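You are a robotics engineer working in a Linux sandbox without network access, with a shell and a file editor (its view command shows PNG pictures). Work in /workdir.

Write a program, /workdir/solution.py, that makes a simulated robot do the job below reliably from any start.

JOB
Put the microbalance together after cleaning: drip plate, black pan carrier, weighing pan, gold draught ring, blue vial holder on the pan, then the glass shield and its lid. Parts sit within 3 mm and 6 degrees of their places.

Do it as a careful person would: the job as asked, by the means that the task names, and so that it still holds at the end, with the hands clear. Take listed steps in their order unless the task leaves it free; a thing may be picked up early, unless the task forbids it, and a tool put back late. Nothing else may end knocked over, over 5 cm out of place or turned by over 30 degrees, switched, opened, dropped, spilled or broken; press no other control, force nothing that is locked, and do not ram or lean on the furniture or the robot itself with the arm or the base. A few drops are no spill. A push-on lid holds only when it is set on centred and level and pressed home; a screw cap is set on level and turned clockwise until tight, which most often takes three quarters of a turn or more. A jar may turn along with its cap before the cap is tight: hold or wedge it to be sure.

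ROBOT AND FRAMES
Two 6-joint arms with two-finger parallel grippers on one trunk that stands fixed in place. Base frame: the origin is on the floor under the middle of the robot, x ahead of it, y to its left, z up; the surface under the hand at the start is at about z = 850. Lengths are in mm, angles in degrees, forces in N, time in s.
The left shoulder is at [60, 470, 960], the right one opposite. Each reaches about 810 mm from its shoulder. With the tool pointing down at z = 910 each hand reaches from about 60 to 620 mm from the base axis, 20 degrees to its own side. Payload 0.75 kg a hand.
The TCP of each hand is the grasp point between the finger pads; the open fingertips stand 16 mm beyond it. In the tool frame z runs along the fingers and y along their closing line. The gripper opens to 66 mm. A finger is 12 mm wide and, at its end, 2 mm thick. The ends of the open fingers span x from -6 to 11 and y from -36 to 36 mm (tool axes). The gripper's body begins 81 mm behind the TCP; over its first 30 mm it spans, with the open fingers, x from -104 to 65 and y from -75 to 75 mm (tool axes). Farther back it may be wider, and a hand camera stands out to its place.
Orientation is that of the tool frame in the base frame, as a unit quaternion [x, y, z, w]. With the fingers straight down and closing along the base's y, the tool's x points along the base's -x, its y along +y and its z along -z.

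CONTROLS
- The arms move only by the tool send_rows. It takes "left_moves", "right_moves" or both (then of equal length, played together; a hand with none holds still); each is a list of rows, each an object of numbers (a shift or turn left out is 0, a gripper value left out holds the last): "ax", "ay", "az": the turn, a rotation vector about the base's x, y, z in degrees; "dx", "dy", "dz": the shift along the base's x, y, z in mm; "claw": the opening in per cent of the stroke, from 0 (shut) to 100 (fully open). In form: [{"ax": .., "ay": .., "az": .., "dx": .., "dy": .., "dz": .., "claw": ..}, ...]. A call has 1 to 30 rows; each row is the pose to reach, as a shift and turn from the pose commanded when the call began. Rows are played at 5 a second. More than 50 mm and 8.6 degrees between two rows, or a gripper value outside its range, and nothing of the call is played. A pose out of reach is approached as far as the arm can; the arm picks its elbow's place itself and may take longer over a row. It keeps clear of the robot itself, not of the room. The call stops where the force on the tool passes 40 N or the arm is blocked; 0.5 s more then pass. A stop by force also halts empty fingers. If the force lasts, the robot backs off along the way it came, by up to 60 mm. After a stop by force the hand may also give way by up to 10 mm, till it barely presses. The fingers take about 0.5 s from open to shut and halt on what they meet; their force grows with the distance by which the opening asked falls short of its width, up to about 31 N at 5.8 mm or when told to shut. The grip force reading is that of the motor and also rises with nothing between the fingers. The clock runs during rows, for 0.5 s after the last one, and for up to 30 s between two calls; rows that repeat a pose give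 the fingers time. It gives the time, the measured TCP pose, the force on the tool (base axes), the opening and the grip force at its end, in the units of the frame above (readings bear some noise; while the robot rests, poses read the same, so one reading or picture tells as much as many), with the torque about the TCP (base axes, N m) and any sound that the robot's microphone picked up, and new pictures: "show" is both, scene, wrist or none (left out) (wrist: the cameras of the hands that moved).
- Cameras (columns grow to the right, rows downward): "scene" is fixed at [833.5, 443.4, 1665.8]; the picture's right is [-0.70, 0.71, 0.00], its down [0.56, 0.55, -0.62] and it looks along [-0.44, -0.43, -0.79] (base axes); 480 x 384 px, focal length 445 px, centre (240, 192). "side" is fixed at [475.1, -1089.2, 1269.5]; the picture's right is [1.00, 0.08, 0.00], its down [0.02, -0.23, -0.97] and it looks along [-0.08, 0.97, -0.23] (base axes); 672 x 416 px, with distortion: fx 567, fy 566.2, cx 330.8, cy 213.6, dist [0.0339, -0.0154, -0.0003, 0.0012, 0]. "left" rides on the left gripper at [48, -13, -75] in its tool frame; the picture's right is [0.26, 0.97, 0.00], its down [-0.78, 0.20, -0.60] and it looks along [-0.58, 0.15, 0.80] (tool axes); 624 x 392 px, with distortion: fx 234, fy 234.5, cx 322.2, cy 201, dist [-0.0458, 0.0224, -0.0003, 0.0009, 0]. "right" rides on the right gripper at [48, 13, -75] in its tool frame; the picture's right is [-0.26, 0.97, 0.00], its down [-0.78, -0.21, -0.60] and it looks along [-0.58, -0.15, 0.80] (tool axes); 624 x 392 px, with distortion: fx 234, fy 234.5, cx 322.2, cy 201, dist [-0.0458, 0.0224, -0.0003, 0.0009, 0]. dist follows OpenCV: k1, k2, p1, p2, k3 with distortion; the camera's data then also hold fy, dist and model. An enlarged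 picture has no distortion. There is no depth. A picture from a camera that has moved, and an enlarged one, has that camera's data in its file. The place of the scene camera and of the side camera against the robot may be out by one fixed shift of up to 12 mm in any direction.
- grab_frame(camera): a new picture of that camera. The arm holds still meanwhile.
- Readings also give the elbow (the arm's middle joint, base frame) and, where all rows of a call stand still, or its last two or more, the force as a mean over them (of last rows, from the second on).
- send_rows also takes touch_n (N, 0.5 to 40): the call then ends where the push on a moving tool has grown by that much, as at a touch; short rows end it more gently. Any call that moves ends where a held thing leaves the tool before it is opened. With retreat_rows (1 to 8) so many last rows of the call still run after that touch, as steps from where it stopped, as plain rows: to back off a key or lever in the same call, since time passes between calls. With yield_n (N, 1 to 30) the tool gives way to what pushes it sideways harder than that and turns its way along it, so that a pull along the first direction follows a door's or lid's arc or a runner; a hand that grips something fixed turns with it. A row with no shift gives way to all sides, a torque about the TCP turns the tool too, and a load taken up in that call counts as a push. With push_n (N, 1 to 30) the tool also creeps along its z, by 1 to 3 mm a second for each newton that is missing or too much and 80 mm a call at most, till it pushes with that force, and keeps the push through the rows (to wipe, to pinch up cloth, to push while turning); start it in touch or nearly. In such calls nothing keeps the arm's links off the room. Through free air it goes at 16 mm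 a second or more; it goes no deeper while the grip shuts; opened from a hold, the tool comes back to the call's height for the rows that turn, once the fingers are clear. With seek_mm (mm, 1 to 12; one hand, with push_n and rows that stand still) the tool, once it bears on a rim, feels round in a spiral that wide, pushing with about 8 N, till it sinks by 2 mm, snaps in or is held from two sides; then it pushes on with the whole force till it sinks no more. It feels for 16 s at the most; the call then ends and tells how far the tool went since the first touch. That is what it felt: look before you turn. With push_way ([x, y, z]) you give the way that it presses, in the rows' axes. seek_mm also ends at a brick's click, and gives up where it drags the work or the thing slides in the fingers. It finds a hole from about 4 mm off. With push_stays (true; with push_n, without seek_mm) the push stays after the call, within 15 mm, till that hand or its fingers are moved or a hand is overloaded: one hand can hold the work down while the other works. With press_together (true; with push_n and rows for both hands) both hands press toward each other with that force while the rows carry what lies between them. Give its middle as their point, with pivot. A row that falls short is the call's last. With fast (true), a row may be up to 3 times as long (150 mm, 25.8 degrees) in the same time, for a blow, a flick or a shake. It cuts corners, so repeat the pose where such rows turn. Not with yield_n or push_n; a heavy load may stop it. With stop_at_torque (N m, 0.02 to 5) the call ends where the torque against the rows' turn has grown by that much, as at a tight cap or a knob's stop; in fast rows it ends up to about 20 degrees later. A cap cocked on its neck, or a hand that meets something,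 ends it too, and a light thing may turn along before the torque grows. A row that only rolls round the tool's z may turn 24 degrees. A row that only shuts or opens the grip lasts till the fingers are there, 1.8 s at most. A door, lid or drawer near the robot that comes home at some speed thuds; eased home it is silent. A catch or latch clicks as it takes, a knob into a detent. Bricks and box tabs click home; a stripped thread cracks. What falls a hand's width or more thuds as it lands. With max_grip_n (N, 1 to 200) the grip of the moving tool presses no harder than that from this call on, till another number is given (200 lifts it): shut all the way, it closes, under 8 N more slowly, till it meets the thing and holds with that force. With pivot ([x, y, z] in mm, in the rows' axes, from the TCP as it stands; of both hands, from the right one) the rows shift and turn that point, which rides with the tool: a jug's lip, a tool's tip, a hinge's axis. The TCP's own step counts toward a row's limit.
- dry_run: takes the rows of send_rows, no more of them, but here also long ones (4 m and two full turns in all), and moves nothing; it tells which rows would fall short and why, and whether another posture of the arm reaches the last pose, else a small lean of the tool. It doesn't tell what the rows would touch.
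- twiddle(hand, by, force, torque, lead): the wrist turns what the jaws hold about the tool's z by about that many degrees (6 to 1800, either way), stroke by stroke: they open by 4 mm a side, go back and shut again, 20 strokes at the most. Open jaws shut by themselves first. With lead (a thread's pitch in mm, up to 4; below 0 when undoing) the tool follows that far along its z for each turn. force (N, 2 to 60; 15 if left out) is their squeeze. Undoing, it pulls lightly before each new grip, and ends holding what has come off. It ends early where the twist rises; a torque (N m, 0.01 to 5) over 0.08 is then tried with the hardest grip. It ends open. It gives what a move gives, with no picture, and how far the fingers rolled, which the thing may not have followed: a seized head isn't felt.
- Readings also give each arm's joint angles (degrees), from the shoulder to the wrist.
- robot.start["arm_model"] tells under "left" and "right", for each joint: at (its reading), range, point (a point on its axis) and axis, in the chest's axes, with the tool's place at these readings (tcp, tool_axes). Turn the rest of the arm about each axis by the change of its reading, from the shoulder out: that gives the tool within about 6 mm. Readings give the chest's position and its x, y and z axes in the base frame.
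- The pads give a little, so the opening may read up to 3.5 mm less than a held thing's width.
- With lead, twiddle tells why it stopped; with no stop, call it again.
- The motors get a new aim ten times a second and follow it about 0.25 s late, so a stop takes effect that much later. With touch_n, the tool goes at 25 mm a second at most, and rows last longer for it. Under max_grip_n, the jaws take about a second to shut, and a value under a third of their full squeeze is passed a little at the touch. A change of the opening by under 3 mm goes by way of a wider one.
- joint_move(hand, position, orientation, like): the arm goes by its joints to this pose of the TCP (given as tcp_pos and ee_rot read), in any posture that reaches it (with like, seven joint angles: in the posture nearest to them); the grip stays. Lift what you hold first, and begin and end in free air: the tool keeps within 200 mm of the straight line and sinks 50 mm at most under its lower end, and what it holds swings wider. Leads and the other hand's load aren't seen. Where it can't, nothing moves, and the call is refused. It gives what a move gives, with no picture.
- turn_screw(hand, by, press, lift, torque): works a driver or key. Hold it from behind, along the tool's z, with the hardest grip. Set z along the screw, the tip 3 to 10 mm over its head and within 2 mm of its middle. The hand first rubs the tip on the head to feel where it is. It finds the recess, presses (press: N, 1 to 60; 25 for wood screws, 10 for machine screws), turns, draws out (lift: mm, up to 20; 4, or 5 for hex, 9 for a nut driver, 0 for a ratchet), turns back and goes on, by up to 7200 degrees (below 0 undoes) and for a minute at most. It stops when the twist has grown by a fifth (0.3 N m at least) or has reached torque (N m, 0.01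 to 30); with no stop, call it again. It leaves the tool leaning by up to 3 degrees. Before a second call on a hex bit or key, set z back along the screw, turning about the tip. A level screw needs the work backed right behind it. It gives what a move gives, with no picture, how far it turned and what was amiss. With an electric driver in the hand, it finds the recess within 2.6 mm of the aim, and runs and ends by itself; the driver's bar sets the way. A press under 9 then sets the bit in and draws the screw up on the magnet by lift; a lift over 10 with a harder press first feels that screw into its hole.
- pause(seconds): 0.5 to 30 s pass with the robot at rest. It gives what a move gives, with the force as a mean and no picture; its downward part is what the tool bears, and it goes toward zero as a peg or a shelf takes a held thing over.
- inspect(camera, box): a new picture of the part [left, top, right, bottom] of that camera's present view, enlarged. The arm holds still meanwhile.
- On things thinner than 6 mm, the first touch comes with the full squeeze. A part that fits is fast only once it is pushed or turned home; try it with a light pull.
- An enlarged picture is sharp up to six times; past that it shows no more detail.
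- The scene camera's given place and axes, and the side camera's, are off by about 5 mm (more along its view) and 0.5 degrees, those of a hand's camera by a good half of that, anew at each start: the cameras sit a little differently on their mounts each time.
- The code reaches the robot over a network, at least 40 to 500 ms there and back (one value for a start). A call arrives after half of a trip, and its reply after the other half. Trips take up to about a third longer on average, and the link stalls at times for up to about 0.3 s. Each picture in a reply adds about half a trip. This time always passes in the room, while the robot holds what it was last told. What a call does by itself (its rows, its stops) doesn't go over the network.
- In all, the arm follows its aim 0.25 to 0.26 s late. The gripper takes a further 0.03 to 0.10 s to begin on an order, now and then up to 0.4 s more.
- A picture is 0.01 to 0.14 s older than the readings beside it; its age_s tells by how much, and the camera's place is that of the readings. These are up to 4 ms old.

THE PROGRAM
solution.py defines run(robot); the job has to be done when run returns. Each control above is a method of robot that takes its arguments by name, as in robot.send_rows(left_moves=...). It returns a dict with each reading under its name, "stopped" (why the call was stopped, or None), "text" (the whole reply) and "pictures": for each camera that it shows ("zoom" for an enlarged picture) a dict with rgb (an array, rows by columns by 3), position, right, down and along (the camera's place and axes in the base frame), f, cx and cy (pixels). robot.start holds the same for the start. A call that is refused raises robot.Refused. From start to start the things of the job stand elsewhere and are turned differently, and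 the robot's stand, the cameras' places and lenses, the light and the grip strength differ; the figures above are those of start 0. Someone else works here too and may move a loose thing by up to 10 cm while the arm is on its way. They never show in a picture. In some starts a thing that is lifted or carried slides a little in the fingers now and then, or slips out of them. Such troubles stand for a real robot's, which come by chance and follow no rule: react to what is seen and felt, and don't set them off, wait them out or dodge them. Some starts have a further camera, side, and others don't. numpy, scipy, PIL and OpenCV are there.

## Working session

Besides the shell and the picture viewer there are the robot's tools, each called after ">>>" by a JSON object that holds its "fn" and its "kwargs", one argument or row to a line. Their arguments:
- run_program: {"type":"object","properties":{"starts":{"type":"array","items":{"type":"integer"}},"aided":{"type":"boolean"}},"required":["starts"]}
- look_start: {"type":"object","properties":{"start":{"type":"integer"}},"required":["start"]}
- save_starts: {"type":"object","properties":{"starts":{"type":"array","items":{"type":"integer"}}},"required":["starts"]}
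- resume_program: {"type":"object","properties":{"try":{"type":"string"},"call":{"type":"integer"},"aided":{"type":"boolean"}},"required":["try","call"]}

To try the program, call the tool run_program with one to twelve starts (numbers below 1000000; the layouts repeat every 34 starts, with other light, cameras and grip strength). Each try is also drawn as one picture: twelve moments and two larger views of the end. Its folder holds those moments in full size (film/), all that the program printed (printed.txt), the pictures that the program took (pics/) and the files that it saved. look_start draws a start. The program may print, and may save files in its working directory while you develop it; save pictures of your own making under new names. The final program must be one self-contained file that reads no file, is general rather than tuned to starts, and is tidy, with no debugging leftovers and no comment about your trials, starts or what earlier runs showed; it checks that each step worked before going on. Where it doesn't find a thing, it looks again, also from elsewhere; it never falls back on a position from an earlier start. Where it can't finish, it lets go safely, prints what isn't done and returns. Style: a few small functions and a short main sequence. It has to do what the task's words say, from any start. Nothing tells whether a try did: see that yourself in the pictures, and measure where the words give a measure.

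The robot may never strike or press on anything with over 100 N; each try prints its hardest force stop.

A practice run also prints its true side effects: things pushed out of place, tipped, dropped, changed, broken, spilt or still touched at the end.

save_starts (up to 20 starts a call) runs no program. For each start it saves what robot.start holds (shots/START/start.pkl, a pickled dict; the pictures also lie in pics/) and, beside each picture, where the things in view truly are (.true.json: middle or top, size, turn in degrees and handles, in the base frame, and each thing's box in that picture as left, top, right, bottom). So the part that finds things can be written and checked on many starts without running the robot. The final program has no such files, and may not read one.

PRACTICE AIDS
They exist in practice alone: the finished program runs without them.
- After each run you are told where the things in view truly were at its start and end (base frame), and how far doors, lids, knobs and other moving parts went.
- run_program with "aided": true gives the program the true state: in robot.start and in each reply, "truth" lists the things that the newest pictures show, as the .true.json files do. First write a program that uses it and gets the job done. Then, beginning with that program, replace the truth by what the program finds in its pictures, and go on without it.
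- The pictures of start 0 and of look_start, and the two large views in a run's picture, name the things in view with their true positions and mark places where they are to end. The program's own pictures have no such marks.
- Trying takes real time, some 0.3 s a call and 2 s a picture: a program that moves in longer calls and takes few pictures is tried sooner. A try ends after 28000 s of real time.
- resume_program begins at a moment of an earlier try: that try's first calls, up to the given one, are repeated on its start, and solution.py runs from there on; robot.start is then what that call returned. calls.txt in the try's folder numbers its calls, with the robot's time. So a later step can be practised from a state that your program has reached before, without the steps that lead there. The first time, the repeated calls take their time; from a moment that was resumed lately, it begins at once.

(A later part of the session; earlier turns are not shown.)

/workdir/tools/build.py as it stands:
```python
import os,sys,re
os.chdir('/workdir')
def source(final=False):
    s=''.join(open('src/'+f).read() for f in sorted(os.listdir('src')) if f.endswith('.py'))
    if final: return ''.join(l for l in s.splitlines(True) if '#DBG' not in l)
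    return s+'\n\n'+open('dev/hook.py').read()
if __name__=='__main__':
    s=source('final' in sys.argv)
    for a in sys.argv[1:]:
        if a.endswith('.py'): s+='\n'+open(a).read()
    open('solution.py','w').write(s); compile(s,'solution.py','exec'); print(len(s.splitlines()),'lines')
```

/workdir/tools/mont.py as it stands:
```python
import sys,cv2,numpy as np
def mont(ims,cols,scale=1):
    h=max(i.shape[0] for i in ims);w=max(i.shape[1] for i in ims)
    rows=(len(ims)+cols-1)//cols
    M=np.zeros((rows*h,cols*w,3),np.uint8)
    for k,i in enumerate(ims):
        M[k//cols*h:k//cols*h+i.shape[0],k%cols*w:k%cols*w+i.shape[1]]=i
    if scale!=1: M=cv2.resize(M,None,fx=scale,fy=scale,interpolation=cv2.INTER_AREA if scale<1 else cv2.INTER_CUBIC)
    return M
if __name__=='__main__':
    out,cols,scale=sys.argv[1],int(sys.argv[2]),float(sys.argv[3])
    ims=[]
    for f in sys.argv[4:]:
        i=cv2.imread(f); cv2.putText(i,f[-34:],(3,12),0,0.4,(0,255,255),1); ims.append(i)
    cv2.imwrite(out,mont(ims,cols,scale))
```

```bash
cd /workdir && cat src/4_arm.py src/5_search.py src/6_bench.py
```

```text
# ---------------------------------------------------------------- the arms

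REACH, WRIST_BEND = 590, 121  # from shoulder to wrist, short of the full stretch; how far the wrist may pitch
SLACK = np.array([0.03, 0.15, 0.08, 0.1, 0.1, 0.3])  # smaller moves of the joints are not worth making
FINGER_SKIN, PALM_SKIN = skin([FINGER], 8), skin(PALM + [HAND_CAMERA], 14)


class Trouble(Exception):
    """A step did not work out."""


class Arm:
    """One arm. Its joints are: turn, shoulder, elbow (both from upright), forearm roll, wrist pitch, tool roll."""

    def __init__(self, robot, side):
        self.robot, self.side = robot, side
        model = robot.start['arm_model'][side]
        chain = np.array([model['point'][1], model['point'][3], model['point'][5], model['tcp']])
        self.shoulder = chain[0] + robot.start['chest position']
        self.upper, self.fore, self.hand = norm(np.diff(chain, axis=0), axis=1)
        self.read = Frame()
        self.tool = Frame(parent=self.read)
        self.fingers = [Body(hulls=[FINGER * [1, s, 1]], lines=FINGER_EDGES * [1, s, 1], parent=self.tool)
                        for s in (1, -1)]
        limbs = [[box([-35, 35], [-35, 35], [0, length])] for length in (self.upper, self.fore)]
        self.links = [Body(hulls=hulls, parent=self.tool) for hulls in (*limbs, PALM)]
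        self.solids = self.fingers + self.links
        self.aim, self.trim, self.sighted = None, np.zeros(6), False
        self.load, self.taken_at = None, None
        self.note(robot.start)
        self.camera = Camera(robot, side, self.tool)

    def note(self, reply):
        axes = Rotation.from_quat(reply[self.side + '_ee_rot']).as_matrix()
        self.read.local = pose(reply[self.side + '_tcp_pos'], axes)
        self.opening, self.angles = reply[self.side + '_gripper_width'], reply[self.side + '_joint angles']
        self.q = self.joints(self.tool.T)
        for finger, s in zip(self.fingers, (1, -1)):
            finger.local = pose((0, s * self.opening / 2, 0))
        self.pose_links(self.q)

    def pose_links(self, q):
        for link, T in zip(self.links, (*self.chain(q)[:2], self.true_pose(q))):
            link.put(T)

    def chain(self, q):
        """The poses of the upper arm, the forearm and the tool as it would be read."""
        upper = pose(self.shoulder, euler('ZY', q[0], q[1]))
        fore = upper @ pose((0, 0, self.upper), euler('Y', q[2]))
        return upper, fore, fore @ pose((0, 0, self.fore), euler('ZYZ', *q[3:])) @ pose((0, 0, self.hand))

    def true_pose(self, q):
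        return self.chain(q)[2] @ self.tool.local

    def wrist(self, T):
        return apply(T @ inv(self.tool.local), (0, 0, -self.hand)) - self.shoulder

    def joints(self, T):
        """The joint angles that truly bring the tool to T, or as near as the arm reaches."""
        x, y, z = self.wrist(T)
        a, b = self.upper, self.fore
        bend = np.arccos(np.clip((x * x + y * y + z * z - a * a - b * b) / (2 * a * b), -1, 1))
        rise = np.arctan2(np.hypot(x, y), z) - np.arctan2(b * np.sin(bend), a + b * np.cos(bend))
        q = np.degrees([np.arctan2(y, x), rise, bend])
        R = euler('ZY', q[0], q[1] + q[2]).T @ (T @ inv(self.tool.local))[:3, :3]
        return np.r_[q, bearing(R[:, 2]), min(lean(R), WRIST_BEND), bearing(R[2] * [-1, 1, 1])]

    def within_reach(self, T, limit=REACH):
        """T, drawn in level toward the shoulder if the arm would be overstretched."""
        wrist = self.wrist(T)
        excess = norm(wrist[:2]) - np.sqrt(max(0, limit ** 2 - wrist[2] ** 2))
        return pose((*(-max(0, excess) * unit(wrist[:2])), 0)) @ T

    def skin(self, opening, load=None):
        """Points on the hand, and on the part that it holds, in the tool frame."""
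        finger = FINGER_SKIN + [0, opening / 2, 0]
        held = [apply(load.local, circle(load.radius, z, 8)) for z in (0, load.height)] if load else []
        return np.vstack([finger, finger * [1, -1, 1], PALM_SKIN, *held])

    def line(self, start, end):
        """Joint angles along the straight way between two poses."""
        turn, shift = turn_between(start, end), (end - start)[:3, 3]
        parts = np.linspace(0, 1, int(norm(shift) / 25) + 2)[1:]
        return [self.joints(self.within_reach(twist(turn * t, shift * t, start[:3, 3]) @ start, 600)) for t in parts]

    def engage(self):
        """Gives the arm a known command, from which its rows count. It has none at first and after a stop."""
        self.aim = self.led(self.q, 0)
        T = self.chain(self.aim)[2]
        self.note(self.robot.joint_move(hand=self.side, position=T[:3, 3].tolist(), like=list(self.angles),
                                        orientation=Rotation.from_matrix(T[:3, :3]).as_quat().tolist()))

    def send(self, rows):
        reply = self.robot.send_rows(**{self.side + '_moves': rows})
        self.note(reply)
        if reply['stopped'] or 'out of reach' in reply['text']:
            self.aim, self.trim = None, np.zeros(6)
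            raise Trouble(reply['stopped'] or 'the %s hand falls short of its goal' % self.side)

    def led(self, q, sense):
        """The command that moves the joints to q in the given sense, against their sag and friction."""
        weight = (self.upper * np.sin(np.radians(q[1])) + self.fore * np.sin(np.radians(q[1] + q[2]))) / 600
        sag = np.array([0, -1.95 * weight, -0.35, 0, -0.15, 0])
        return q + self.trim + sag + sense * np.array([0.12, 0.25 + 1.25 * weight, 0.38, 0.1, 0.15, 0.1])

    def ramp(self, a, b, step):
        """Tool poses from one set of joint angles to another, at most `step` mm and 7 degrees apart."""
        poses = [self.chain(q)[2] for q in np.linspace(a, b, 5)]
        count = max(max(norm((B - A)[:3, 3]) / step, norm(turn_between(A, B)) / 7) for A, B in zip(poses, poses[1:]))
        return [self.chain(q)[2] for q in np.linspace(a, b, int(4 * count) + 2)[1:]]

    def drive(self, path, step=35):
        """Takes the joints through the path. Before a joint turns back, its play is taken up."""
        if self.aim is None:
            self.engage()
        poses, q = [self.chain(self.aim)[2]], self.q
        for target in path:
            sense = np.sign(target - q) * (abs(target - q) > SLACK)
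            if abs(self.led(q, sense) - self.aim).max() > 0.45:
                poses += self.ramp(self.aim, self.led(q, sense), 20)
                self.aim = self.led(q, sense)
            poses += self.ramp(self.aim, self.led(target, sense), step)
            self.aim, q = self.led(target, sense), target
        poses += poses[-1:] * 3
        for i in range(0, len(poses) - 1, 30):
            steps = [np.r_[(T - poses[i])[:3, 3], turn_between(poses[i], T)].tolist() for T in poses[i + 1:i + 31]]
            self.send([dict(zip(('dx', 'dy', 'dz', 'ax', 'ay', 'az'), s)) for s in steps])
        trace('      joints', sense.astype(int), (q - self.q).round(2).tolist())  #DBG
        self.trim = (self.trim + 0.6 * (q - self.q).clip(-0.5, 0.5)).clip(-0.7, 0.7)

    def miss(self, goal, point):
        return apply(goal, point) - apply(self.tool.T, point)

    def shift(self, goal, point, give=0.9, step=10):
        """One straight move that brings a point of the tool to where the goal pose has it.

        The shoulder is the coarsest joint. It is kept still where a lean of up to `give` makes up for that.
        """
        trace('  shift', self.miss(goal, point), round(norm(turn_between(self.tool.T, goal)), 1))  #DBG
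        axis, pivot = euler('Z', self.q[0])[:, 1], apply(goal, point)
        q = min((self.joints(twist(axis * a, 0, pivot) @ goal) for a in np.linspace(-give, give, 41)),
                key=lambda q: abs(q[1] - self.q[1]))
        self.drive([q] if abs(q[1] - self.q[1]) < SLACK[1] else self.line(self.tool.T, goal), step)
        trace('    left', self.miss(goal, point))  #DBG

    def home_in(self, goal, point, across):
        """Corrects the tool's pose till the point is that near to its goal sideways, or as near as it comes."""
        for leeway in [1] * 5 + [1.25, 1.5, 1.75, 2, 2.5, 3, 3]:
            miss, turn = self.miss(goal, point), norm(turn_between(self.tool.T, goal))
            if max(norm(miss[:2]) / across, abs(miss[2]) / 2.5, turn / 2) < leeway:
                return
            self.shift(goal, point)
        raise Trouble('the %s hand does not come to its goal' % self.side)

    def lower(self, goal, point, stride, up=UP):
        """Goes straight down to the goal in strides, each correcting the last, and ends early where it is held up."""
        stalls = 0
        while self.miss(goal, point) @ up < -0.9 and stalls < 2:
            height = -self.miss(goal, point) @ up
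            drop = min(height, stride, 2 + height / 2)
            self.shift(pose(up * (height - drop)) @ goal, point, give=2, step=4)
            stalls = stalls + 1 if height + self.miss(goal, point) @ up < 0.35 * drop else 0

    def jaws(self, opening):
        self.send([{'claw': float(np.clip(100 * opening / STROKE, 0, 100))}] * 3)
# ---------------------------------------------------------------- searching

CELL, TILE = 2, 100  # a search map's cells in mm, and the cells along a tile that shares one template


def doubled(x, y):
    """A direction without its sign, as the cosine and sine of twice its angle."""
    return np.stack([x * x - y * y, 2 * x * y], -1)


def votes(view, body, stances, corner, tiles, blur):
    """For each stance of the body, a map of how well the picture's edges agree with it when shifted to each cell."""
    field = doubled(view.gx, view.gy).mean(2)
    field = cv2.GaussianBlur(field / (norm(field, axis=2, keepdims=True) + (4 * view.noise) ** 2), (0, 0), blur)
    lens = np.array([[view.f, 0, view.centre[0]], [0, view.f, view.centre[1]], [0, 0, 1]]) @ inv(view.camera.T)[:3]
    maps, was, side = np.zeros((len(stances), tiles[1] * TILE, tiles[0] * TILE), np.float32), body.T, CELL * TILE
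    for (total, stance), i, j in itertools.product(zip(maps, stances), *map(range, tiles)):
        origin, half = np.r_[corner + side * np.array([i, j]), 0], np.array([side, side, 0]) / 2
        pixels = view.project(stance[:3, 3] + origin + box([0, side], [0, side], [0, 50]))[0]
        if (pixels.max(0) < 0).any() or (pixels.min(0) > view.size).any():
            continue
        body.put(pose(origin + half) @ stance)
        edges = view.edges(body, [body], 3 + 2 * blur, framed=False)
        normals, sums = np.float32(doubled(*edges.normals.T)), np.zeros((2, TILE, TILE), np.float32)
        kinds = (normals @ normals.sum(0) > 0).astype(int)  # the prevailing direction and across it: both must agree
        for point, normal, kind in zip(edges.points - half, normals, kinds):
            warp = lens @ np.array([[CELL, 0, point[0]], [0, CELL, point[1]], [0, 0, point[2]], [0, 0, 1]])
            seen = cv2.warpPerspective(field, warp, (TILE, TILE), flags=cv2.WARP_INVERSE_MAP | cv2.INTER_LINEAR)
            sums[kind] += seen @ normal / ((kinds == kind).sum() + 5)
        total[j * TILE:(j + 1) * TILE, i * TILE:(i + 1) * TILE] = (sums.min(0) + sums.mean(0)) / 2
    body.put(was)
    return maps


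def spread(maps, cells):
    return np.array([cv2.dilate(m, np.ones((cells, cells))) for m in maps])


def likely_poses(views, body, stances, area, blur=0.5, allowed=None, count=3):
    """The stances, shifted within an area, that the pictures speak most for: all cameras together, then each."""
    low, high = area
    tiles, maps = np.ceil((high - low) / (CELL * TILE) - 1e-6).astype(int), {}
    corner = (low + high - tiles * CELL * TILE) / 2
    for view in views:
        maps[view.camera] = np.maximum(maps.get(view.camera, 0), votes(view, body, stances, corner, tiles, blur))
    maps, poses = list(maps.values()), []
    for total in [sum(m + 3 * spread(m, 5) for m in maps)] * (len(maps) > 1) + maps:
        which, y, x = np.nonzero((total == spread(total, 9)) & (total > 0))
        shifts = np.c_[corner + CELL * np.c_[x, y], 0 * x]
        inside = ((shifts[:, :2] >= low) & (shifts[:, :2] <= high)).all(1) & (allowed(shifts) if allowed else True)
        for i in np.flatnonzero(inside)[np.argsort(-total[which, y, x][inside])[:count]]:
            T = pose(shifts[i]) @ stances[which[i]]
            poses += [T] * all(norm((T - other)[:3] @ [0, 0, 60, 1]) > 6 for other in poses)
    return poses


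def best_of(frames, guesses, refine, least, enough=0.55):
    """Refines one guess after another from the same beginning, and leaves the frames as the best one had them.

    Tells whether any scored the least that is asked; if none did, the frames are as before.
    """
    def restore(state):
        for frame, local in zip(frames, state):
            frame.local = local

    beginning = [frame.local for frame in frames]
    best = (least, beginning)
    for guess in guesses:
        restore(beginning)
        score = refine(guess)
        trace('    guess', *brief(guess), round(score, 2))  #DBG
        if score > best[0]:
            best = (score, [frame.local for frame in frames])
        if score > enough:
            break
    restore(best[1])
    return best[1] is not beginning


# ---------------------------------------------------------------- seeing the bench

SURE = 0.33  # the share of its edges by which a body counts as seen
WILD, ROUGH, FINE = 12, 6, 1.5  # how far a hand's true pose is in doubt: at first, after a long and after a short move


class Bench:
    """All that is known about the room: the arms, the cameras, the balance and the parts."""

    def __init__(self, robot):
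        self.arms = [Arm(robot, side) for side in ('left', 'right')]
        self.cameras = [Camera(robot, name) for name in ('scene', 'side') if name in robot.start['pictures']]
        self.balance = Body(BALANCE, [HOUSING])
        self.room = Body(hulls=FIXTURES, parent=self.balance)
        self.parts = [Part(name) for name in SHAPES]
        self.found = []
        for arm in self.arms:
            fit([arm.camera.first], arm.fingers, [], [free(arm.camera, 3, 0.2)], reach=25, spacing=3)

    def resting(self, but=None):
        return [body for body in self.found if body is not but and not body.parent]

    def solids(self, also=None):
        return list({*self.found, *filter(None, [also]), *(solid for arm in self.arms for solid in arm.solids)})

    def seat(self, part):
        return self.balance.place + [0, 0, part.shape.seat]

    def seated(self, part):
        return norm(part.place - self.seat(part)) < 2.5 and lean(part.T) < 4

    def overview(self):
        """Enlarged pictures of one stretch of the worktop after another from each fixed camera."""
        (x0, y0), (x1, y1) = WORKTOP
        cuts = np.linspace(y0, y1, 5)
        return [camera.look(apply(self.balance.T, box([x0, x1], [a, b], [0, 80])), 10)
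                for camera in self.cameras for a, b in zip(cuts, cuts[1:])]

    def credit(self, views, body, strict=False, also=()):
        """How well the pictures bear a body out, where something unknown may hide it from one of their cameras."""
        groups = [views] + [[v for v in views if v.camera is camera] for camera in {v.camera for v in views}]
        together, *each = (match([*group, *also], [body], self.solids(body), strict) for group in groups)
        return 0.4 * together + 0.6 * max(each)

    def find_balance(self, views):
        def refine(T):
            self.balance.put(T)
            for view in views:
                fit([view], [self.balance], solids, [free(view.camera, 8, 0.5)], 18, spacing=3)
            return match(views, [self.balance], solids)

        solids = self.solids(self.balance)
        guesses = likely_poses(views, self.balance, [pose((0, 0, BENCH_Z))], WITHIN_REACH)
        if not best_of([self.balance, *self.cameras], guesses, refine, SURE, 0.45):
            raise Trouble('the balance is not to be seen')
        self.found.append(self.balance)

    def guesses(self, views, part, area):
        """Poses for a part (seated, standing, fallen, dropped on the balance), how odd each is and if it is level."""
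        def vacant(shifts):
            return gaps(origin + shifts + 6 * UP, self.resting(but=part)) > 0.8 * part.radius - 10

        def stances(*heights):
            turn = 180 if part.name in ALIKE_AT_BOTH_ENDS else 360
            return [part.lying(origin + height * UP, slant, heading) for height in set(heights)
                    for slant in (0, *part.shape.slants) for heading in range(0, turn, 20 if slant % 180 else turn)]

        origin, top = self.balance.place, np.outer([-100, 100], [1, 1])
        yield pose(self.seat(part)), 0.07, True
        yield from ((T, 0, True) for T in likely_poses(views, part, [pose(origin)], area, allowed=vacant))
        yield from ((T, 0.04, False) for T in likely_poses(views, part, stances(0), area, 1.5, vacant, count=6))
        if (area[0] * area[1] < 0).all():
            yield from ((T, 0.12, False) for T in likely_poses(views, part, stances(52, part.shape.seat), top, 1.5))

    def trust(self, views, part):
        """The credit of a part's pose, less if it cuts into other things or a hand has been there in vain."""
        points = apply(part.T, part.corners)
        sunk = (gaps(points, self.resting(but=part)) < -4).mean() * (points[:, 2].min() < BENCH_Z + 20)
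        visits = sum(norm((move.start @ inv(move.grip))[:3, 3] - part.place) < 6 for move in part.failed)
        return self.credit(views, part, strict=True) - 2 * float(sunk) - 0.07 * min(2, visits)

    def find_part(self, views, part, area=WORKTOP):
        """Searches for a part. One that is alike at both ends is taken to have fallen away from where it was."""
        def refine(guess):
            T, odd, level = guess
            part.put(T)
            for shift, turn, reach in [((3, 3, 0), 0, 8)] if level else [(5, 8, 30), (2, 3, 8)]:
                fit(views, [part], self.solids(part), [free(part, shift, turn, part.middle)], reach, spacing=4)
            return self.trust(views, part) - odd - 0.1 * (lean(part.T) > 150)  # a plain foot shows few edges to miss

        was = part.place
        found = best_of([part], self.guesses(views, part, area), refine, SURE, 0.5)
        if found or not part.failed and self.trust(views, part) > SURE - 0.1:  # faint, but still where it was
            self.found.append(part)
            part.home = self.seated(part)
            if part.name in ALIKE_AT_BOTH_ENDS and part.fallen and (part.middle - was)[:2] @ part.T[:2, 2] < 0:
                part.put(part.reversed())

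    def calibrate(self, views):
        """Fits the fixed cameras and all that has been found to each other."""
        bodies = self.resting()
        freedoms = [free(camera, 4, 0.4) for camera in self.cameras] + [free(b, (2, 2, 0)) for b in bodies[1:]]
        fit(views, bodies, self.solids(), freedoms, 10)

    def update(self, views):
        """Checks that the parts in sight are where they were, and searches for the others, the plainest first."""
        on_top = [part for part in self.parts if part.home][-1:]
        loose = sorted((part for part in self.parts if not part.home), key=lambda part: -part.radius - part.height)
        for part in on_top + loose:
            if part in self.found and (self.credit if part.home else self.trust)(views, part) < SURE + 0.05:
                part.home = False
                self.found.remove(part)
        for part in loose + on_top:
            if part not in self.found:
                trace('  search', part.name)  #DBG
                self.find_part(views, part)
                self.calibrate(views)
                trace('found', part.name, part in self.found, *brief(part.T), 'TRUE', [_S['truth'].get(part.name, {}).get(k) for k in ('centre', 'tilt')]) if part.failed or lean(part.T) > 0.1 or part not in self.found else 0  #DBG
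        shown('update', self, views, self.found)  #DBG

    def sight_hand(self, arm):
        """Finds the hand's true pose roughly, from a wide picture of all that its camera sees. Gives the picture."""
        view, bodies, solids = arm.camera.look(), self.resting(), self.solids()

        def refine(reach):
            fit([view], bodies, solids, [free(arm.tool, WILD, 2.5)], reach)
            return match([view], bodies, solids)

        arm.sighted |= best_of([arm.tool], (48, 24, 72), refine, SURE, 0.45)
        shown('sight_hand', self, [view], bodies, arm)  #DBG
        return view

    def sight_part(self, arm, part, doubt):
        """Finds the hand's true pose, which is in doubt by so many mm, from how its camera sees a resting part."""
        view, bodies, solids = arm.camera.look(apply(part.T, part.corners), 22 * doubt), self.resting(), self.solids()
        before('sight_part', self, [view], arm, part, doubt)  #DBG

        def refine(shift):
            arm.tool.put(pose(arm.camera.T[:3, :3] @ shift) @ arm.tool.T)
            if doubt > FINE:
                fit([view], bodies, solids, [free(arm.tool, doubt, 2.5)], 48)
            fit([view], bodies, solids, [free(arm.tool, FINE, 0.7), free(part, (1, 1, 0))], 12)
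            return match([view], [part], solids)

        shifts = sorted(2 * doubt * box(range(-2, 3), range(-2, 3), [0]), key=norm)[:21]
        seen = best_of([arm.tool, part], shifts, refine, SURE, 0.5)
        shown('sight_part', self, [view], [part], arm)  #DBG
        if not seen:
            raise Trouble('the %s is not where it was' % part.name)

    def close_ups(self, arm, points, doubt):
        """Pictures of the points from the hand's camera and the fixed ones, and freedoms for the fixed ones' aim."""
        views = [arm.camera.look(points, 8 * doubt)] + [camera.look(points, 2.5 * doubt) for camera in self.cameras]
        return views, [free(camera, turn=0.02) for camera in self.cameras]

    def sight_load(self, arm, place, doubt):
        """Finds how the held part lies in the hand, and the hand's true pose over the place where it is to go."""
        part, solids, held = arm.load, self.solids(), apply(arm.load.local, arm.load.corners)
        views, aims = self.close_ups(arm, np.vstack([apply(part.T, part.corners), place + circle(55, 0, 20)]), doubt)
        before('sight_load', self, views, arm, place, doubt)  #DBG

        def in_hand(scale):
            axes = euler('Z', bearing(arm.tool.T[:3, 1]) - 90)
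            turn = np.array([4 if part.shape.wall else 1, 5, 0])
            return free(part, scale * np.array([2.5, 0.5, 2.5]), scale * turn, apply(arm.tool.T, PAD), axes)

        def refine(guess):
            slip, stray = guess
            if slip:
                part.local = twist([0, slip[0], 0], 0, PAD) @ part.local @ pose((0, 0, -slip[1]))
                fit(views[:1], [part], solids, [in_hand(1)], 45)
            if stray:
                fit(views[1:], [part], solids, [free(arm.tool, 2 * WILD)], stray)
            if doubt > FINE:
                fit(views, self.found, solids, [free(arm.tool, WILD, 2.5)], 72)
            fit(views, self.found, solids, [free(arm.tool, FINE, 0.7), in_hand(0.5), *aims], 12)
            slid = norm(apply(part.local, part.corners) - held, axis=1).mean()
            return self.credit(views[1:], part, also=views[:1]) - 0.004 * slid

        # A guess: how the part has tipped and slid in the fingers, and by how many pixels the hand may have strayed.
        slips = [(slip, 0) for slip in itertools.product((0, 15, -15), (0, 7, 14))]
        guesses = [(None, 0), *slips] if doubt == FINE else slips + [((0, 0), stray) for stray in (120, 150, 180)]
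        seen = best_of([arm.tool, part, *self.cameras], guesses, refine, SURE, 0.53)
        shown('sight_load', self, views, [part, self.balance], arm)  #DBG
        if not seen:
            raise Trouble('the %s cannot be made out in the hand' % part.name)

    def check_home(self, arm, part):
        """Measures how a part that was let go on the balance sits there."""
        views, aims = self.close_ups(arm, np.vstack([apply(part.T, part.corners), part.place + circle(55, 0, 20)]), 3)

        def refine(guess):
            place, spread = guess
            part.put(pose(place))
            freedoms = [free(arm.tool, FINE, 0.7), free(part, spread, (spread, spread, 0)), *aims]
            fit(views, self.found, self.solids(), freedoms, 9 * spread)
            return self.credit(views[1:], part, also=views[:1])

        guesses = itertools.product((part.place, self.seat(part)), (2, 5, 5))
        part.home = best_of([arm.tool, part, *self.cameras], guesses, refine, SURE, 0.5) and self.seated(part)
        shown('released', self, views, [p for p in self.parts if p.home or p is part], arm)  #DBG
        trace('result', part.name, part.home, part.place - self.seat(part), round(lean(part.T), 1))  #DBG
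        if not part.home:
            raise Trouble('the %s does not sit right' % part.name)
```

```bash
cd /workdir && cat src/7_plan.py src/8_handle.py
```

```text
# ---------------------------------------------------------------- choosing grips and ways

TILTS = (10, 20, 30, 35, 40, 45, 50, 55, 60, 70, 90, 130, 135)
CLEAR, WELL_CLEAR = 15, 26  # the room that a hand needs when it has just been sighted, and on its way
Move = namedtuple('Move', 'cost arm grip start end')


def grips(part, slant):
    """Poses of the tool in the frame of a part that leans that far. The more it tilts, the less deep it grips."""
    shape = part.shape
    tilts = [tilt for tilt in TILTS if slant - 60 <= tilt <= max(60, 0 if shape.wall else slant + 5)]
    for tilt, side, roll in itertools.product(tilts, (1, -1) if shape.wall else (0,), (0, 180)[:1 + (slant > 35)]):
        axes, pad = euler('YZ', 180 - tilt, roll), shape.pad
        if side:
            pad = max(pad, part.height - 0.45 * (70 - tilt))
        if tilt > 90:
            pad = min(pad, part.height - 9)
        yield pose([0, side * shape.wall, pad] - axes @ PAD, axes)


def spun(T):
    """The poses that a part has as well when it has this one."""
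    return [T @ pose(axes=euler('Z', spin)) for spin in range(0, 360, 15)]


def laid(part, place, slant):
    return [part.lying(place, slant, heading) for heading in range(0, 360, 15)]


def strain(q):
    """What a posture costs for being near the joints' limits, full stretch or a straight wrist."""
    _, shoulder, elbow, roll, pitch, spin = q
    spare = np.r_[elbow - 20, 150 - elbow, pitch - 15, WRIST_BEND - 2 - pitch,
                  100 - abs(roll), 160 - abs(spin), 78 - shoulder]
    return np.inf if spare.min() < 0 else (((18 - spare[:4]).clip(0) / 5) ** 2).sum()


def best_hold(bench, arm, part, grip, poses):
    """The cheapest of the part's poses to hold it in: the cost, and the pose of the tool."""
    def ease(T):
        heading = (bearing(T[:3, 1]) - bearing(T[:3, 3] - arm.shoulder) + 90) % 360 - 180
        lifted = raised(T, part.shape.hover - part.shape.seat + 10)
        beyond = 8 * max(0, norm(arm.wrist(lifted)) + 4 - REACH) + 200 * (arm.joints(lifted)[4] > WRIST_BEND - 2)
        return strain(arm.joints(T)) + beyond + (heading / 35) ** 2 + ((160 - lean(T)) / 14) ** 2 + (12 * T[2, 1]) ** 2

    others, points = bench.resting(but=part) + [bench.room], arm.skin(part.shape.jaw)
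    far = norm(points - PAD, axis=1)
    wanted, best = np.minimum(2 + 0.12 * far, CLEAR), (np.inf, None)
    for cost, T in sorted(((ease(T @ grip), T @ grip) for T in poses), key=lambda hold: hold[0]):
        if cost < min(best[0], 150):
            placed = apply(T, points)
            gap = np.minimum(gaps(placed, others), bench.room.distance(placed + 70 * UP))
            if norm((poses[0][:3, 3] - bench.balance.place)[:2]) < 40:
                gap[far < 25] = CLEAR
            cost += max(0, (wanted - gap).max()) ** 2 / 2 + 200 * (gap.min() < 0.5)
            best = min(best, (cost, T), key=lambda hold: hold[0])
    return best


def best_move(bench, part, start, ends):
    """The cheapest way for one hand to take the part from a pose to one of some others."""
    best = Move(np.inf, None, None, None, None)
    starts = spun(pose(start[:3, 3], euler('ZY', bearing(start[:3, 2]), lean(start))))
    for arm, grip in itertools.product(bench.arms, grips(part, lean(start))):
        cost, holds = 3 * sum(move.arm is arm and np.allclose(move.grip, grip) for move in part.failed) ** 2, []
        for poses in (starts, ends):
            if cost < best.cost:
                more, T = best_hold(bench, arm, part, grip, poses)
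                cost, holds = cost + more, holds + [T]
        if cost < best.cost:
            best = Move(cost, arm, grip, *holds)
    return best


def free_spots(bench, part, count=5):
    """Places on the bench that both arms reach and where the part would stand clear of everything."""
    (x0, y0), (x1, y1) = WORKTOP + np.array([[20], [-20]]) + part.radius * np.array([[1], [-1]])
    spots = apply(bench.balance.T, box(np.arange(x0, x1, 10), np.arange(y0, y1, 10), [0]))
    room = np.min([gaps(spots + z * UP, bench.resting(but=part)) for z in (8, 40)], axis=0) - part.radius
    far = np.max([norm((spots - arm.shoulder)[:, :2], axis=1) for arm in bench.arms], axis=0)
    chosen = []
    for i in np.argsort(far - 4 * room.clip(0, 50)):
        if room[i] > 14 and all(norm(spots[i] - spot) > 45 for spot in chosen) and len(chosen) < count:
            chosen.append(spots[i])
    return chosen


def next_move(bench, part):
    """Straight to the seat if one hand can do that well, else to a spot from where it can.

    A fallen part is stood up on the bench first, or if no hand can do that, laid so that one can.
    """
    seat = spun(pose(bench.seat(part)))
    starts = [(0, part.T)] + [(40, part.reversed())] * (part.fallen and part.name in ALIKE_AT_BOTH_ENDS)
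    best = Move(np.inf, None, None, None, None) if part.fallen else best_move(bench, part, part.T, seat)
    spots = free_spots(bench, part) if best.cost > 15 else []
    for slant, (cost, start), spot in itertools.product((0, *part.shape.slants[:part.fallen]), starts, spots):
        cost += 60 if slant else 15
        move = best_move(bench, part, start, laid(part, spot, slant)) if cost < best.cost else best
        if cost + move.cost < best.cost:
            then = best_move(bench, part, move.end @ inv(move.grip), spun(pose(spot)) if slant else seat)
            best = min(best, move._replace(cost=cost + move.cost + then.cost), key=lambda move: move.cost)
    if best.cost > 250:
        raise Trouble('no hand can get at the ' + part.name)
    trace('plan', part.name, best.arm.side, 'cost', round(best.cost, 1), 'to', *brief(best.end @ inv(best.grip)), 'tilt', round(180 - lean(best.grip)), 'from', *brief(best.start @ inv(best.grip)), best.arm.joints(best.start), best.arm.joints(best.end))  #DBG
    return best


def clearance(bench, arm, poses):
    points = arm.skin(arm.opening, arm.load)
    return gaps(np.vstack([apply(T, points) for T in poses]), bench.resting() + [bench.room]).min()


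def backed_off(bench, arm, T, way=UP):
    """The nearest pose from T in that direction at which the hand and its load are well clear of everything."""
    poses = {far: arm.within_reach(pose(unit(way) * far) @ T) for far in range(0, 160, 5)}
    return poses[max(poses, key=lambda far: min(WELL_CLEAR, clearance(bench, arm, [poses[far]])) - far / 15)]


def route(bench, arm, goal, level, back):
    """A way up to a level, across (drawn in by `back` at the middle) and down; and the room that it leaves."""
    start = arm.tool.T
    first, last = (arm.within_reach(raised(T, max(0, level - T[2, 3]))) for T in (start, goal))
    a, b = arm.joints(first), arm.joints(last)
    middle = arm.true_pose((a + b) / 2)
    middle = arm.joints(pose((*(-back * unit(arm.wrist(middle)[:2])), 0)) @ middle)
    rise, fall = arm.line(start, first), arm.line(last, goal)
    across = [*np.linspace(a, middle, 16), *np.linspace(middle, b, 16)]
    room = [WELL_CLEAR, clearance(bench, arm, map(arm.true_pose, across))]
    for end, way in ((start, rise), (goal, fall)):
        tight = max(0, CLEAR - clearance(bench, arm, [end]))
        room.append(clearance(bench, arm, map(arm.true_pose, way)) + tight + WELL_CLEAR - CLEAR)
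    return [*rise, middle, b, *fall], min(room)


def travel(bench, arm, goal):
    """Moves the hand to the goal: an empty one high over all parts, a loaded one slowly and as low as is clear."""
    lowest = min(arm.tool.place[2], goal[2, 3]) if arm.load else BENCH_Z + 150
    ways = {(up, back): route(bench, arm, goal, lowest + up, back) for up in range(0, 240, 20) for back in (0, 70)}
    up, back = max(ways, key=lambda way: ways[way][1] - sum(way) / 30)
    path, room = ways[up, back]
    trace('travel', arm.side, up, back, round(room, 1))  #DBG
    if room < 3:
        raise Trouble('there is no clear way for the %s hand' % arm.side)
    arm.drive(path, 16 if arm.load else 32)
    trace('    left', arm.miss(goal, PAD))  #DBG


def fly_over(bench, arm, place):
    """Brings the hand to where its camera looks down on a place and all round it."""
    poses = [pose((*place[:2], BENCH_Z), euler('ZY', bearing(place - arm.shoulder), 180 - tilt)) @ pose((0, 0, -200))
             for tilt in (45, 30, 15, 0)]
    T = min(poses, key=lambda T: strain(arm.joints(T)) + abs(lean(T) - 160) / 10)
    travel(bench, arm, backed_off(bench, arm, T, -T[:3, 2]))


def park(bench, arm):
    """Draws the arm back to where it is out of the other's way and hides least from the fixed cameras."""
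    outward = np.sign(arm.shoulder[1])
    worktop = box(np.arange(220, 640, 40), np.arange(-280, 520, 40), [BENCH_Z + 30])

    def hidden(q):
        arm.pose_links(q)
        return sum(np.any([solid.hides(worktop, camera.place) for solid in arm.links], axis=0).sum()
                   for camera in bench.cameras) + abs(q[0]) / 10

    q = min((np.array([outward * turn, -12, 100, 0, 92, 0]) for turn in (0, 30, 60, 90)), key=hidden)
    arm.pose_links(arm.q)
    if abs(q - arm.q).max() > 8:
        travel(bench, arm, arm.true_pose(q))


# ---------------------------------------------------------------- handling

ATTEMPTS, TROUBLES = 36, 15  # after so many of either, the hands are only cleared


def holds(arm, part):
    return max(0.4, part.shape.width - 3.5) < arm.opening < part.shape.width + 2.5


def level_at(arm, place):
    """The pose of the tool that holds its load level at a place, turned as it is now."""
    part = arm.load
    T = twist(unit(np.cross(part.T[:3, 2], UP)) * lean(part.T), 0, part.place) @ arm.tool.T
    return pose(place - part.place) @ T


def rise(bench, arm, way=UP):
    arm.drive(arm.line(arm.tool.T, backed_off(bench, arm, arm.tool.T, way)), step=8)


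def close_on(arm, part):
    """Shuts the jaws, which square the part up between them."""
    arm.jaws(0)
    trace('grip', part.name, arm.opening, apply(inv(part.T), apply(arm.tool.T, PAD)))  #DBG
    if not holds(arm, part):
        arm.jaws(part.shape.jaw)
        raise Trouble('the hand missed the ' + part.name)
    arm.load, arm.taken_at = part, (arm.tool.local, arm.tool.T)
    part.attach(arm.tool)
    axis, pad = part.local[:3, 2], apply(inv(part.local), PAD)
    part.local = twist(np.cross([0, 1, 0], axis) * np.degrees(axis[1]), 0, PAD) @ part.local
    aside = apply(part.local, (0, 0, pad[2]))[1]
    part.local = pose((0, np.sign(aside) * part.shape.wall - aside, 0)) @ part.local


def let_go(arm):
    part, arm.load = arm.load, None
    part.attach(None)
    arm.jaws(min(part.shape.jaw, part.shape.width + 8))


def pick(bench, part, move):
    """Comes down on the part along its axis, or on a fallen one along the fingers, grips it and lifts it clear."""
    def above(far):
        return pose(up * far) @ part.T @ move.grip

    arm, shape = move.arm, part.shape
    part.put(move.start @ inv(move.grip))
    up = -move.start[:3, 2] if part.fallen else part.T[:3, 2]
    over = np.argmax(part.distance([apply(above(far), PAD) for far in range(99)]) > 10.5)
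    arm.jaws(shape.jaw)
    if not arm.sighted:
        fly_over(bench, arm, part.place)
        bench.sight_hand(arm)
    travel(bench, arm, backed_off(bench, arm, above(over), UP - move.start[:3, 2]))
    bench.sight_part(arm, part, ROUGH)
    arm.shift(above(over + 4), PAD)
    bench.sight_part(arm, part, FINE)
    arm.home_in(above(over), PAD, min(1.5, (shape.jaw - shape.width) / 3))
    arm.lower(above(0), PAD, 9, up)
    if norm(arm.miss(above(0), PAD)) > 4:
        arm.shift(above(over), PAD)
        raise Trouble('the fingers do not get round the ' + part.name)
    close_on(arm, part)
    rise(bench, arm)
    if not holds(arm, part):
        raise Trouble('the %s slipped out' % part.name)


def put(bench, part, move):
    """Carries the part over its place, levels it and lowers it under the cameras' eyes, and lets go when it is down."""
    arm, shape, place = move.arm, part.shape, (move.end @ inv(move.grip))[:3, 3]
    on_seat = place[2] > BENCH_Z + 20
    hover, entry = (shape.hover - shape.seat, shape.entry - shape.seat) if on_seat else (18, 2)
    travel(bench, arm, backed_off(bench, arm, raised(move.end, hover + 10)))
    bench.sight_load(arm, place, ROUGH)
    arm.home_in(level_at(arm, place + UP * hover), part.local[:3, 3], 1.5)
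    arm.lower(level_at(arm, place + UP * (entry + 7)), part.local[:3, 3], stride=12)
    for _ in range(4):
        bench.sight_load(arm, place, FINE)
        arm.home_in(level_at(arm, place + UP * (entry + 4)), part.local[:3, 3], 0.7 if on_seat else 3)
        arm.lower(level_at(arm, place), part.local[:3, 3], stride=5)
        bench.sight_load(arm, place, FINE)
        if part.place[2] < place[2] + (2 if on_seat else 12):
            break
        trace('BLOCKED', part.place - place)  #DBG
        arm.shift(raised(arm.tool.T, place[2] + entry + 7 - part.place[2]), PAD, give=2, step=4)
    else:
        raise Trouble('the %s does not go home' % part.name)
    let_go(arm)
    part.put(pose(np.r_[part.place[:2], place[2]]))
    rise(bench, arm)
    if on_seat:
        bench.check_home(arm, part)


def lay_down(bench, arm, goal):
    """Puts the held part down by feel. It may roll or tip then, so it has to be found anew."""
    part = arm.load
    travel(bench, arm, backed_off(bench, arm, goal))
    arm.lower(raised(goal, -6), PAD, stride=8)
    let_go(arm)
    rise(bench, arm, -goal[:3, 2])
    bench.found.remove(part)


def clear_hands(bench):
    """Draws the hands back. A part that is still held is first put down where it was taken from."""
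    for arm in bench.arms:
        if arm.load and arm.opening > 0.4:
            arm.tool.local, origin = arm.taken_at
            lay_down(bench, arm, origin)
        elif arm.load:
            bench.found.remove(arm.load)
            let_go(arm)
        park(bench, arm)


def search_by_hand(bench, part):
    """Looks for a part through the hands' cameras, from over one stretch of the worktop after another."""
    places = apply(bench.balance.T, box([-40, -190], [-380, -190, 0, 200, 410], [0]))
    for place in sorted(places, key=lambda place: norm(place - part.place)):
        arm = min(bench.arms, key=lambda arm: norm(place - arm.shoulder))
        arm.jaws(STROKE)
        fly_over(bench, arm, place)
        area = ((place - bench.balance.place)[:2] + [[-160], [160]]).clip(*WORKTOP)
        bench.find_part([bench.sight_hand(arm)], part, area)
        park(bench, arm)
        if part in bench.found:
            return
    raise Trouble('the %s is not to be found' % part.name)


def survey(bench):
    if bench.balance not in bench.found:
        bench.find_balance([camera.look() for camera in bench.cameras])
    bench.update(bench.overview())


def bring(bench, part):
    """Takes the part to its seat, or to a spot from where the next move can."""
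    if part not in bench.found:
        search_by_hand(bench, part)
    if part.home:
        return
    move = next_move(bench, part)
    part.failed.append(move)
    pick(bench, part, move)
    if lean(move.end @ inv(move.grip)) > 45:
        lay_down(bench, move.arm, move.end)
    else:
        put(bench, part, move)
        part.failed.pop()


def run(robot):
    bench, troubles = Bench(robot), 0
    for attempt in range(ATTEMPTS + 3):
        try:
            clear_hands(bench)
            survey(bench)
            waiting = [part for part in bench.parts if not part.home]
            if not waiting or troubles >= TROUBLES or attempt >= ATTEMPTS:
                break
            bring(bench, waiting[0])
        except (Trouble, robot.Refused) as trouble:
            trace('TROUBLE', trouble)  #DBG
            print(trouble)
            troubles += 1
    missing = [part.name for part in bench.parts if not part.home]
    print('Not in place: ' + ', '.join(missing) if missing else 'The balance is put together.')
```

```bash
cd /workdir && ls; cat dev/hook.py; cat dev/lib.py; cat dev/digest.py; ls -d tries/* 2>/dev/null | tail -30
```

```text
dev
pics
runs
shots
solution.py
src
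src_v1
src_v2
src_v3
src_v4
src_v5
src_v6
start0
tools
view
# ======== development hooks (not in the final program)
import pickle as _pk, time as _time, traceback as _tb, io as _io
np.set_printoptions(suppress=True, precision=1, linewidth=220)
_S = dict(n=0, log=None, robot=None, calls=0, pics=0, truth={})
def trace(*a):
    if _S['log'] is None: _S['log'] = open('trace.txt', 'w')
    print(f"[{_S['calls']}]", *a, file=_S['log'], flush=True)
def brief(g):
    if isinstance(g, np.ndarray) and g.shape == (4, 4): return [g[:3, 3], round(lean(g)), round(bearing(g[:3, 2]))]
    return [x for h in g for x in brief(h)] if isinstance(g, tuple) else [g]
class _P(_pk.Pickler):
    def persistent_id(self, o):
        if isinstance(o, _Spy): return 'robot'
    def reducer_override(self, o):
        if type(o) is View:
            ok, png = cv2.imencode('.png', o.rgb)
            return (dict, (dict(kind='View', png=png.tobytes(), f=o.f, centre=o.centre, camera=o.camera),))
        return NotImplemented
def _frames(bench):
    d = {'balance': bench.balance, **{p.name: p for p in bench.parts}, **{c.name: c for c in bench.cameras}}
    for a in bench.arms: d.update({a.side + '.read': a.read, a.side + '.tool': a.tool, a.side: a.camera})
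    return d
def _state(bench, views):
    F = _frames(bench); name = {id(f): k for k, f in F.items()}
    return dict(frames={k: (f.local.copy(), name.get(id(f.parent))) for k, f in F.items()},
                arms={a.side: (a.opening, a.q.copy(), a.load and a.load.name) for a in bench.arms},
                views=[(v.camera.name, v.f, v.centre, cv2.imencode('.png', v.rgb)[1].tobytes()) for v in views],
                truth=dict(_S['truth']), calls=_S['calls'], found=[name[id(b)] for b in bench.found], home=[p.name for p in bench.parts if p.home])
def before(tag, bench, views, *args):
    _S['before'] = dict(_state(bench, []), args=[getattr(a, 'side', None) or getattr(a, 'name', None) or a for a in args if not isinstance(a, np.ndarray)] + [a for a in args if isinstance(a, np.ndarray)])
def shown(tag, bench, views, bodies, arm=None):
    _S['n'] += 1
    st = _state(bench, views); st['tag'] = tag; st['before'] = _S.pop('before', None)
    _pk.dump(st, open(f"look{_S['n']:03d}.pkl", 'wb'))
    solids = bench.solids()
    txt = ' '.join(f"{getattr(b, 'name', 'balance').split()[-1]}:" + ','.join('%.2f' % match([v], [b], solids) for v in views) for b in bodies)
    if arm: txt += f' bias {arm.tool.local[:3, 3]} {turn_between(np.eye(4), arm.tool.local)}'
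    if arm and arm.load:
        p = arm.load; t = _S['truth'].get(p.name); tb = _S['truth'].get('microbalance')
        txt += f' part {p.place - bench.balance.place} lean {lean(p.T):.1f} pad {apply(inv(pose(p.place, p.T[:3,:3] @ euler("Z", bearing((inv(p.T) @ arm.tool.T)[:3, 1]) - 90))), apply(arm.tool.T, PAD))} tilt {180 - lean(inv(p.local)):.1f} roll {np.degrees(np.arcsin(p.local[1, 2])):.1f}'
        if t and tb: txt += f" TRUE {np.array(t['centre']) - p.T[:3, 2] * p.height / 2 - [tb['centre'][0] + 28, tb['centre'][1], 850]} {t['tilt']}"
    trace(f"look{_S['n']}", tag, txt)
class _Spy:
    def __init__(s, robot): s._r = robot; s.start = robot.start; s.Refused = robot.Refused; s._see(robot.start)
    def _see(s, r):
        for t in r.get('truth') or []:
            o = _S['truth'].get(t['name']); _S['truth'][t['name']] = t
            if o and 'foot_top_z' in t and t['foot_top_z'][0] < 853 and o['foot_top_z'][0] < 853 and norm(np.subtract(o['centre'], t['centre'])) > 3: trace('MOVED', t['name'], o['centre'], t['centre'], t['tilt'])
    def __getattr__(s, k):
        f = getattr(s._r, k)
        def g(**kw):
            r = f(**kw); _S['calls'] += 1; _S['pics'] += len(r.get('pictures') or {}); s._see(r)
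            if r.get('stopped'): trace('STOPPED', r['stopped'])
            if 'heard' in r.get('text', '') or 'sound' in r.get('text', ''): trace('SOUND', [l for l in r['text'].split('\n') if 'heard' in l or 'sound' in l])
            if k == 'send_rows':
                _S.setdefault('rows', []).append((_S['calls'], kw, {a: b for a, b in r.items() if a not in ('text', 'truth', 'pictures')}))
            return r
        return g
_run = run
def run(robot):
    t0 = _time.time(); c0 = _time.process_time()
    try: _run(_Spy(robot))
    except Exception: trace(_tb.format_exc()); print(_tb.format_exc()[-600:])
    _pk.dump(_S.get('rows'), open('rows.pkl', 'wb'))
    print(f"calls {_S['calls']} pics {_S['pics']} real {_time.time() - t0:.0f} cpu {_time.process_time() - c0:.0f}")
import sys,os,pickle,types,glob,json,time
os.chdir('/workdir'); sys.path[:0]=['tools']
from build import source
from mont import mont
exec(compile(source(),'solution_dev','exec'))
_S['log']=sys.stdout
def truth_of(s):
    T={}
    for f in glob.glob(f'shots/{s}/pics/*.true.json'):
        for t in json.load(open(f))['things']: T[t['name']]=t
    return T
def start_of(s): return pickle.load(open(f'shots/{s}/start.pkl','rb'))
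def true_bench(s):
    b=Bench(types.SimpleNamespace(start=start_of(s))); t=truth_of(s)
    b.balance.put(pose(np.r_[t['microbalance']['centre'][:2], BENCH_Z] + [28, 0, 0]))
    for p in b.parts: p.put(pose(np.r_[t[p.name]['centre'][:2], BENCH_Z]))
    b.found=[b.balance]+b.parts
    return b
_B={}
def restore(run,n,when='after'):
    """bench and views of a logged look"""
    st=pickle.load(open(f'runs/{run}/look{n:03d}.pkl','rb'))
    if 'b' not in _B: _B['b']=Bench(types.SimpleNamespace(start=start_of(0))); _B['cams']={c.name:c for c in _B['b'].cameras}
    b=_B['b']; S=st['before'] if when=='before' and st.get('before') else st
    b.cameras=[c for k,c in _B['cams'].items() if k in S['frames']]
    F=_frames(b)
    for k,(T,par) in S['frames'].items():
        F[k].local=T.copy()
        if isinstance(F[k],Part): F[k].parent=F[par] if par else None
    for a in b.arms:
        a.opening,a.q,ld=S['arms'][a.side]; a.load=F[ld] if ld else None; a.pose_links(a.q)
        for f,s in zip(a.fingers,(1,-1)): f.local=pose((0,s*a.opening/2,0))
    b.found=[F[k] for k in S['found']] if 'found' in S else [b.balance]+b.parts
    for p in b.parts: p.home=p.name in S.get('home',[])
    V=[View(dict(f=f,cx=c[0]+.5,cy=c[1]+.5,rgb=cv2.imdecode(np.frombuffer(p,np.uint8),1)),F[nm]) for nm,f,c,p in st['views']]
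    return b,V,st
def draw(v,bodies,solids,scale=1,col=(0,255,0),sp=7):
    im=cv2.resize(v.rgb[:,:,::-1],None,fx=scale,fy=scale,interpolation=cv2.INTER_CUBIC)
    for b in bodies:
        for p in v.edges(b,solids,sp).pixels: cv2.circle(im,tuple(int(round(x)) for x in ((p+.5)*scale-.5)*16),12,col,-1,cv2.LINE_AA,4)
    return im
def scat(x,y,c=None,title='',W=260,H=200,xl=None,yl=None):
    x,y=np.array(x,float),np.array(y,float); im=np.full((H,W,3),255,np.uint8)
    xl=xl or np.percentile(x,[1,99])+np.array([-1,1])*.05*np.ptp(x); yl=yl or np.percentile(y,[1,99])+np.array([-1,1])*.05*np.ptp(y)
    f=lambda a,b:(int(np.clip((a-xl[0])/(xl[1]-xl[0]+1e-9),-1,2)*W),int(H-np.clip((b-yl[0])/(yl[1]-yl[0]+1e-9),-1,2)*H))
    cv2.line(im,f(0,yl[0]),f(0,yl[1]),(200,200,200)); cv2.line(im,f(xl[0],0),f(xl[1],0),(200,200,200))
    c=np.zeros(len(x)) if c is None else np.array(c,float); col=cv2.applyColorMap(np.uint8((c-c.min())/(np.ptp(c)+1e-9)*255),cv2.COLORMAP_JET)[:,0]
    for a,b,k in zip(x,y,col): cv2.circle(im,f(a,b),2,k.tolist(),-1)
    cv2.putText(im,'%s x[%.2f %.2f] y[%.2f %.2f]'%(title,*xl,*yl),(2,10),0,.35,(0,0,0)); cv2.rectangle(im,(0,0),(W-1,H-1),(0,0,0)); return im
import sys,re,glob,os
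# digest.py run [starts]: one line per step
val=lambda k,t:re.search(k+r' (\S+)',t).group(1)
vec=lambda k,t:re.search(k+r' \[(.*?)\]',t).group(1)
for d in sorted(glob.glob(f'/workdir/runs/{sys.argv[1]}_start*')):
    if sys.argv[2:] and d.split('start')[-1] not in sys.argv[2:]: continue
    print('==',os.path.basename(d)); line=''; g=[]; sh=0
    for l in open(d+'/trace.txt'):
        m=re.match(r'\[(\d+)\]\s+(.*)',l)
        if not m: print(l.rstrip()[:200]); continue
        n,t=m.groups(); w=t.split()
        if w[0]=='guess': g.append(float(w[-1])); continue
        if w[0]=='shift': sh+=1; continue
        if w[0] in('joints','left','search'): continue
        pre=f' s{sh}' if sh else ''; sh=0
        if w[0]=='plan':
            to,fr=(int(re.search(k+r' \[.*?\] (\d+)',t).group(1)) for k in('to','from'))
            kind=' LAY' if to>45 else '' if float(vec('to',t).split()[2])>870 else ' RELAY'
            print(line); line=f"[{n}] {w[2]} {w[3][0].upper()}{val('tilt',t)}{kind}{f' FROM{fr}' if fr>3 else ''} c{float(val('cost',t)):.0f}"
        elif w[0]=='travel': line+=pre+(f' room{w[-1]}' if float(w[-1])<20 else '')
        elif w[0].startswith('look'):
            k=w[0][4:]; sc=f'{max(g):.2f}'[1:]+(f'x{len(g)}' if len(g)>1 else '') if g else ''; g=[]
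            if w[1]=='sight_part': line+=f'{pre} P{k}{sc}'
            elif w[1]=='sight_load':
                p=[float(x) for x in re.search(r'part \[(.*?)\]',t).group(1).split()]; tr=re.search(r'TRUE \[(.*?)\]',t)
                e=max(abs(a-float(b)) for a,b in zip(p,tr.group(1).split())) if tr else 0
                line+=f"{pre} L{k}{sc}({p[0]:.1f},{p[1]:.1f},{p[2]:.0f} l{float(val('lean',t)):.0f} t{float(val('tilt',t)):.0f}{f' ERR{e:.1f}' if e>1.3 else ''})"
            elif w[1]=='released': line+=f' R{k}{sc}'
            elif w[1]!='update': line+=f'{pre} {w[1]}{k}{sc}'
        elif w[0]=='grip': line+=f'{pre} G{w[3]}'
        elif w[0]=='result': line+=' => '+re.sub(r'\s+',' ',' '.join(w[3:]))
        else: line+=f'{pre} <<{n} '+re.sub(r'\s+',' ',t)[:110]+'>>'
    print(line)
```

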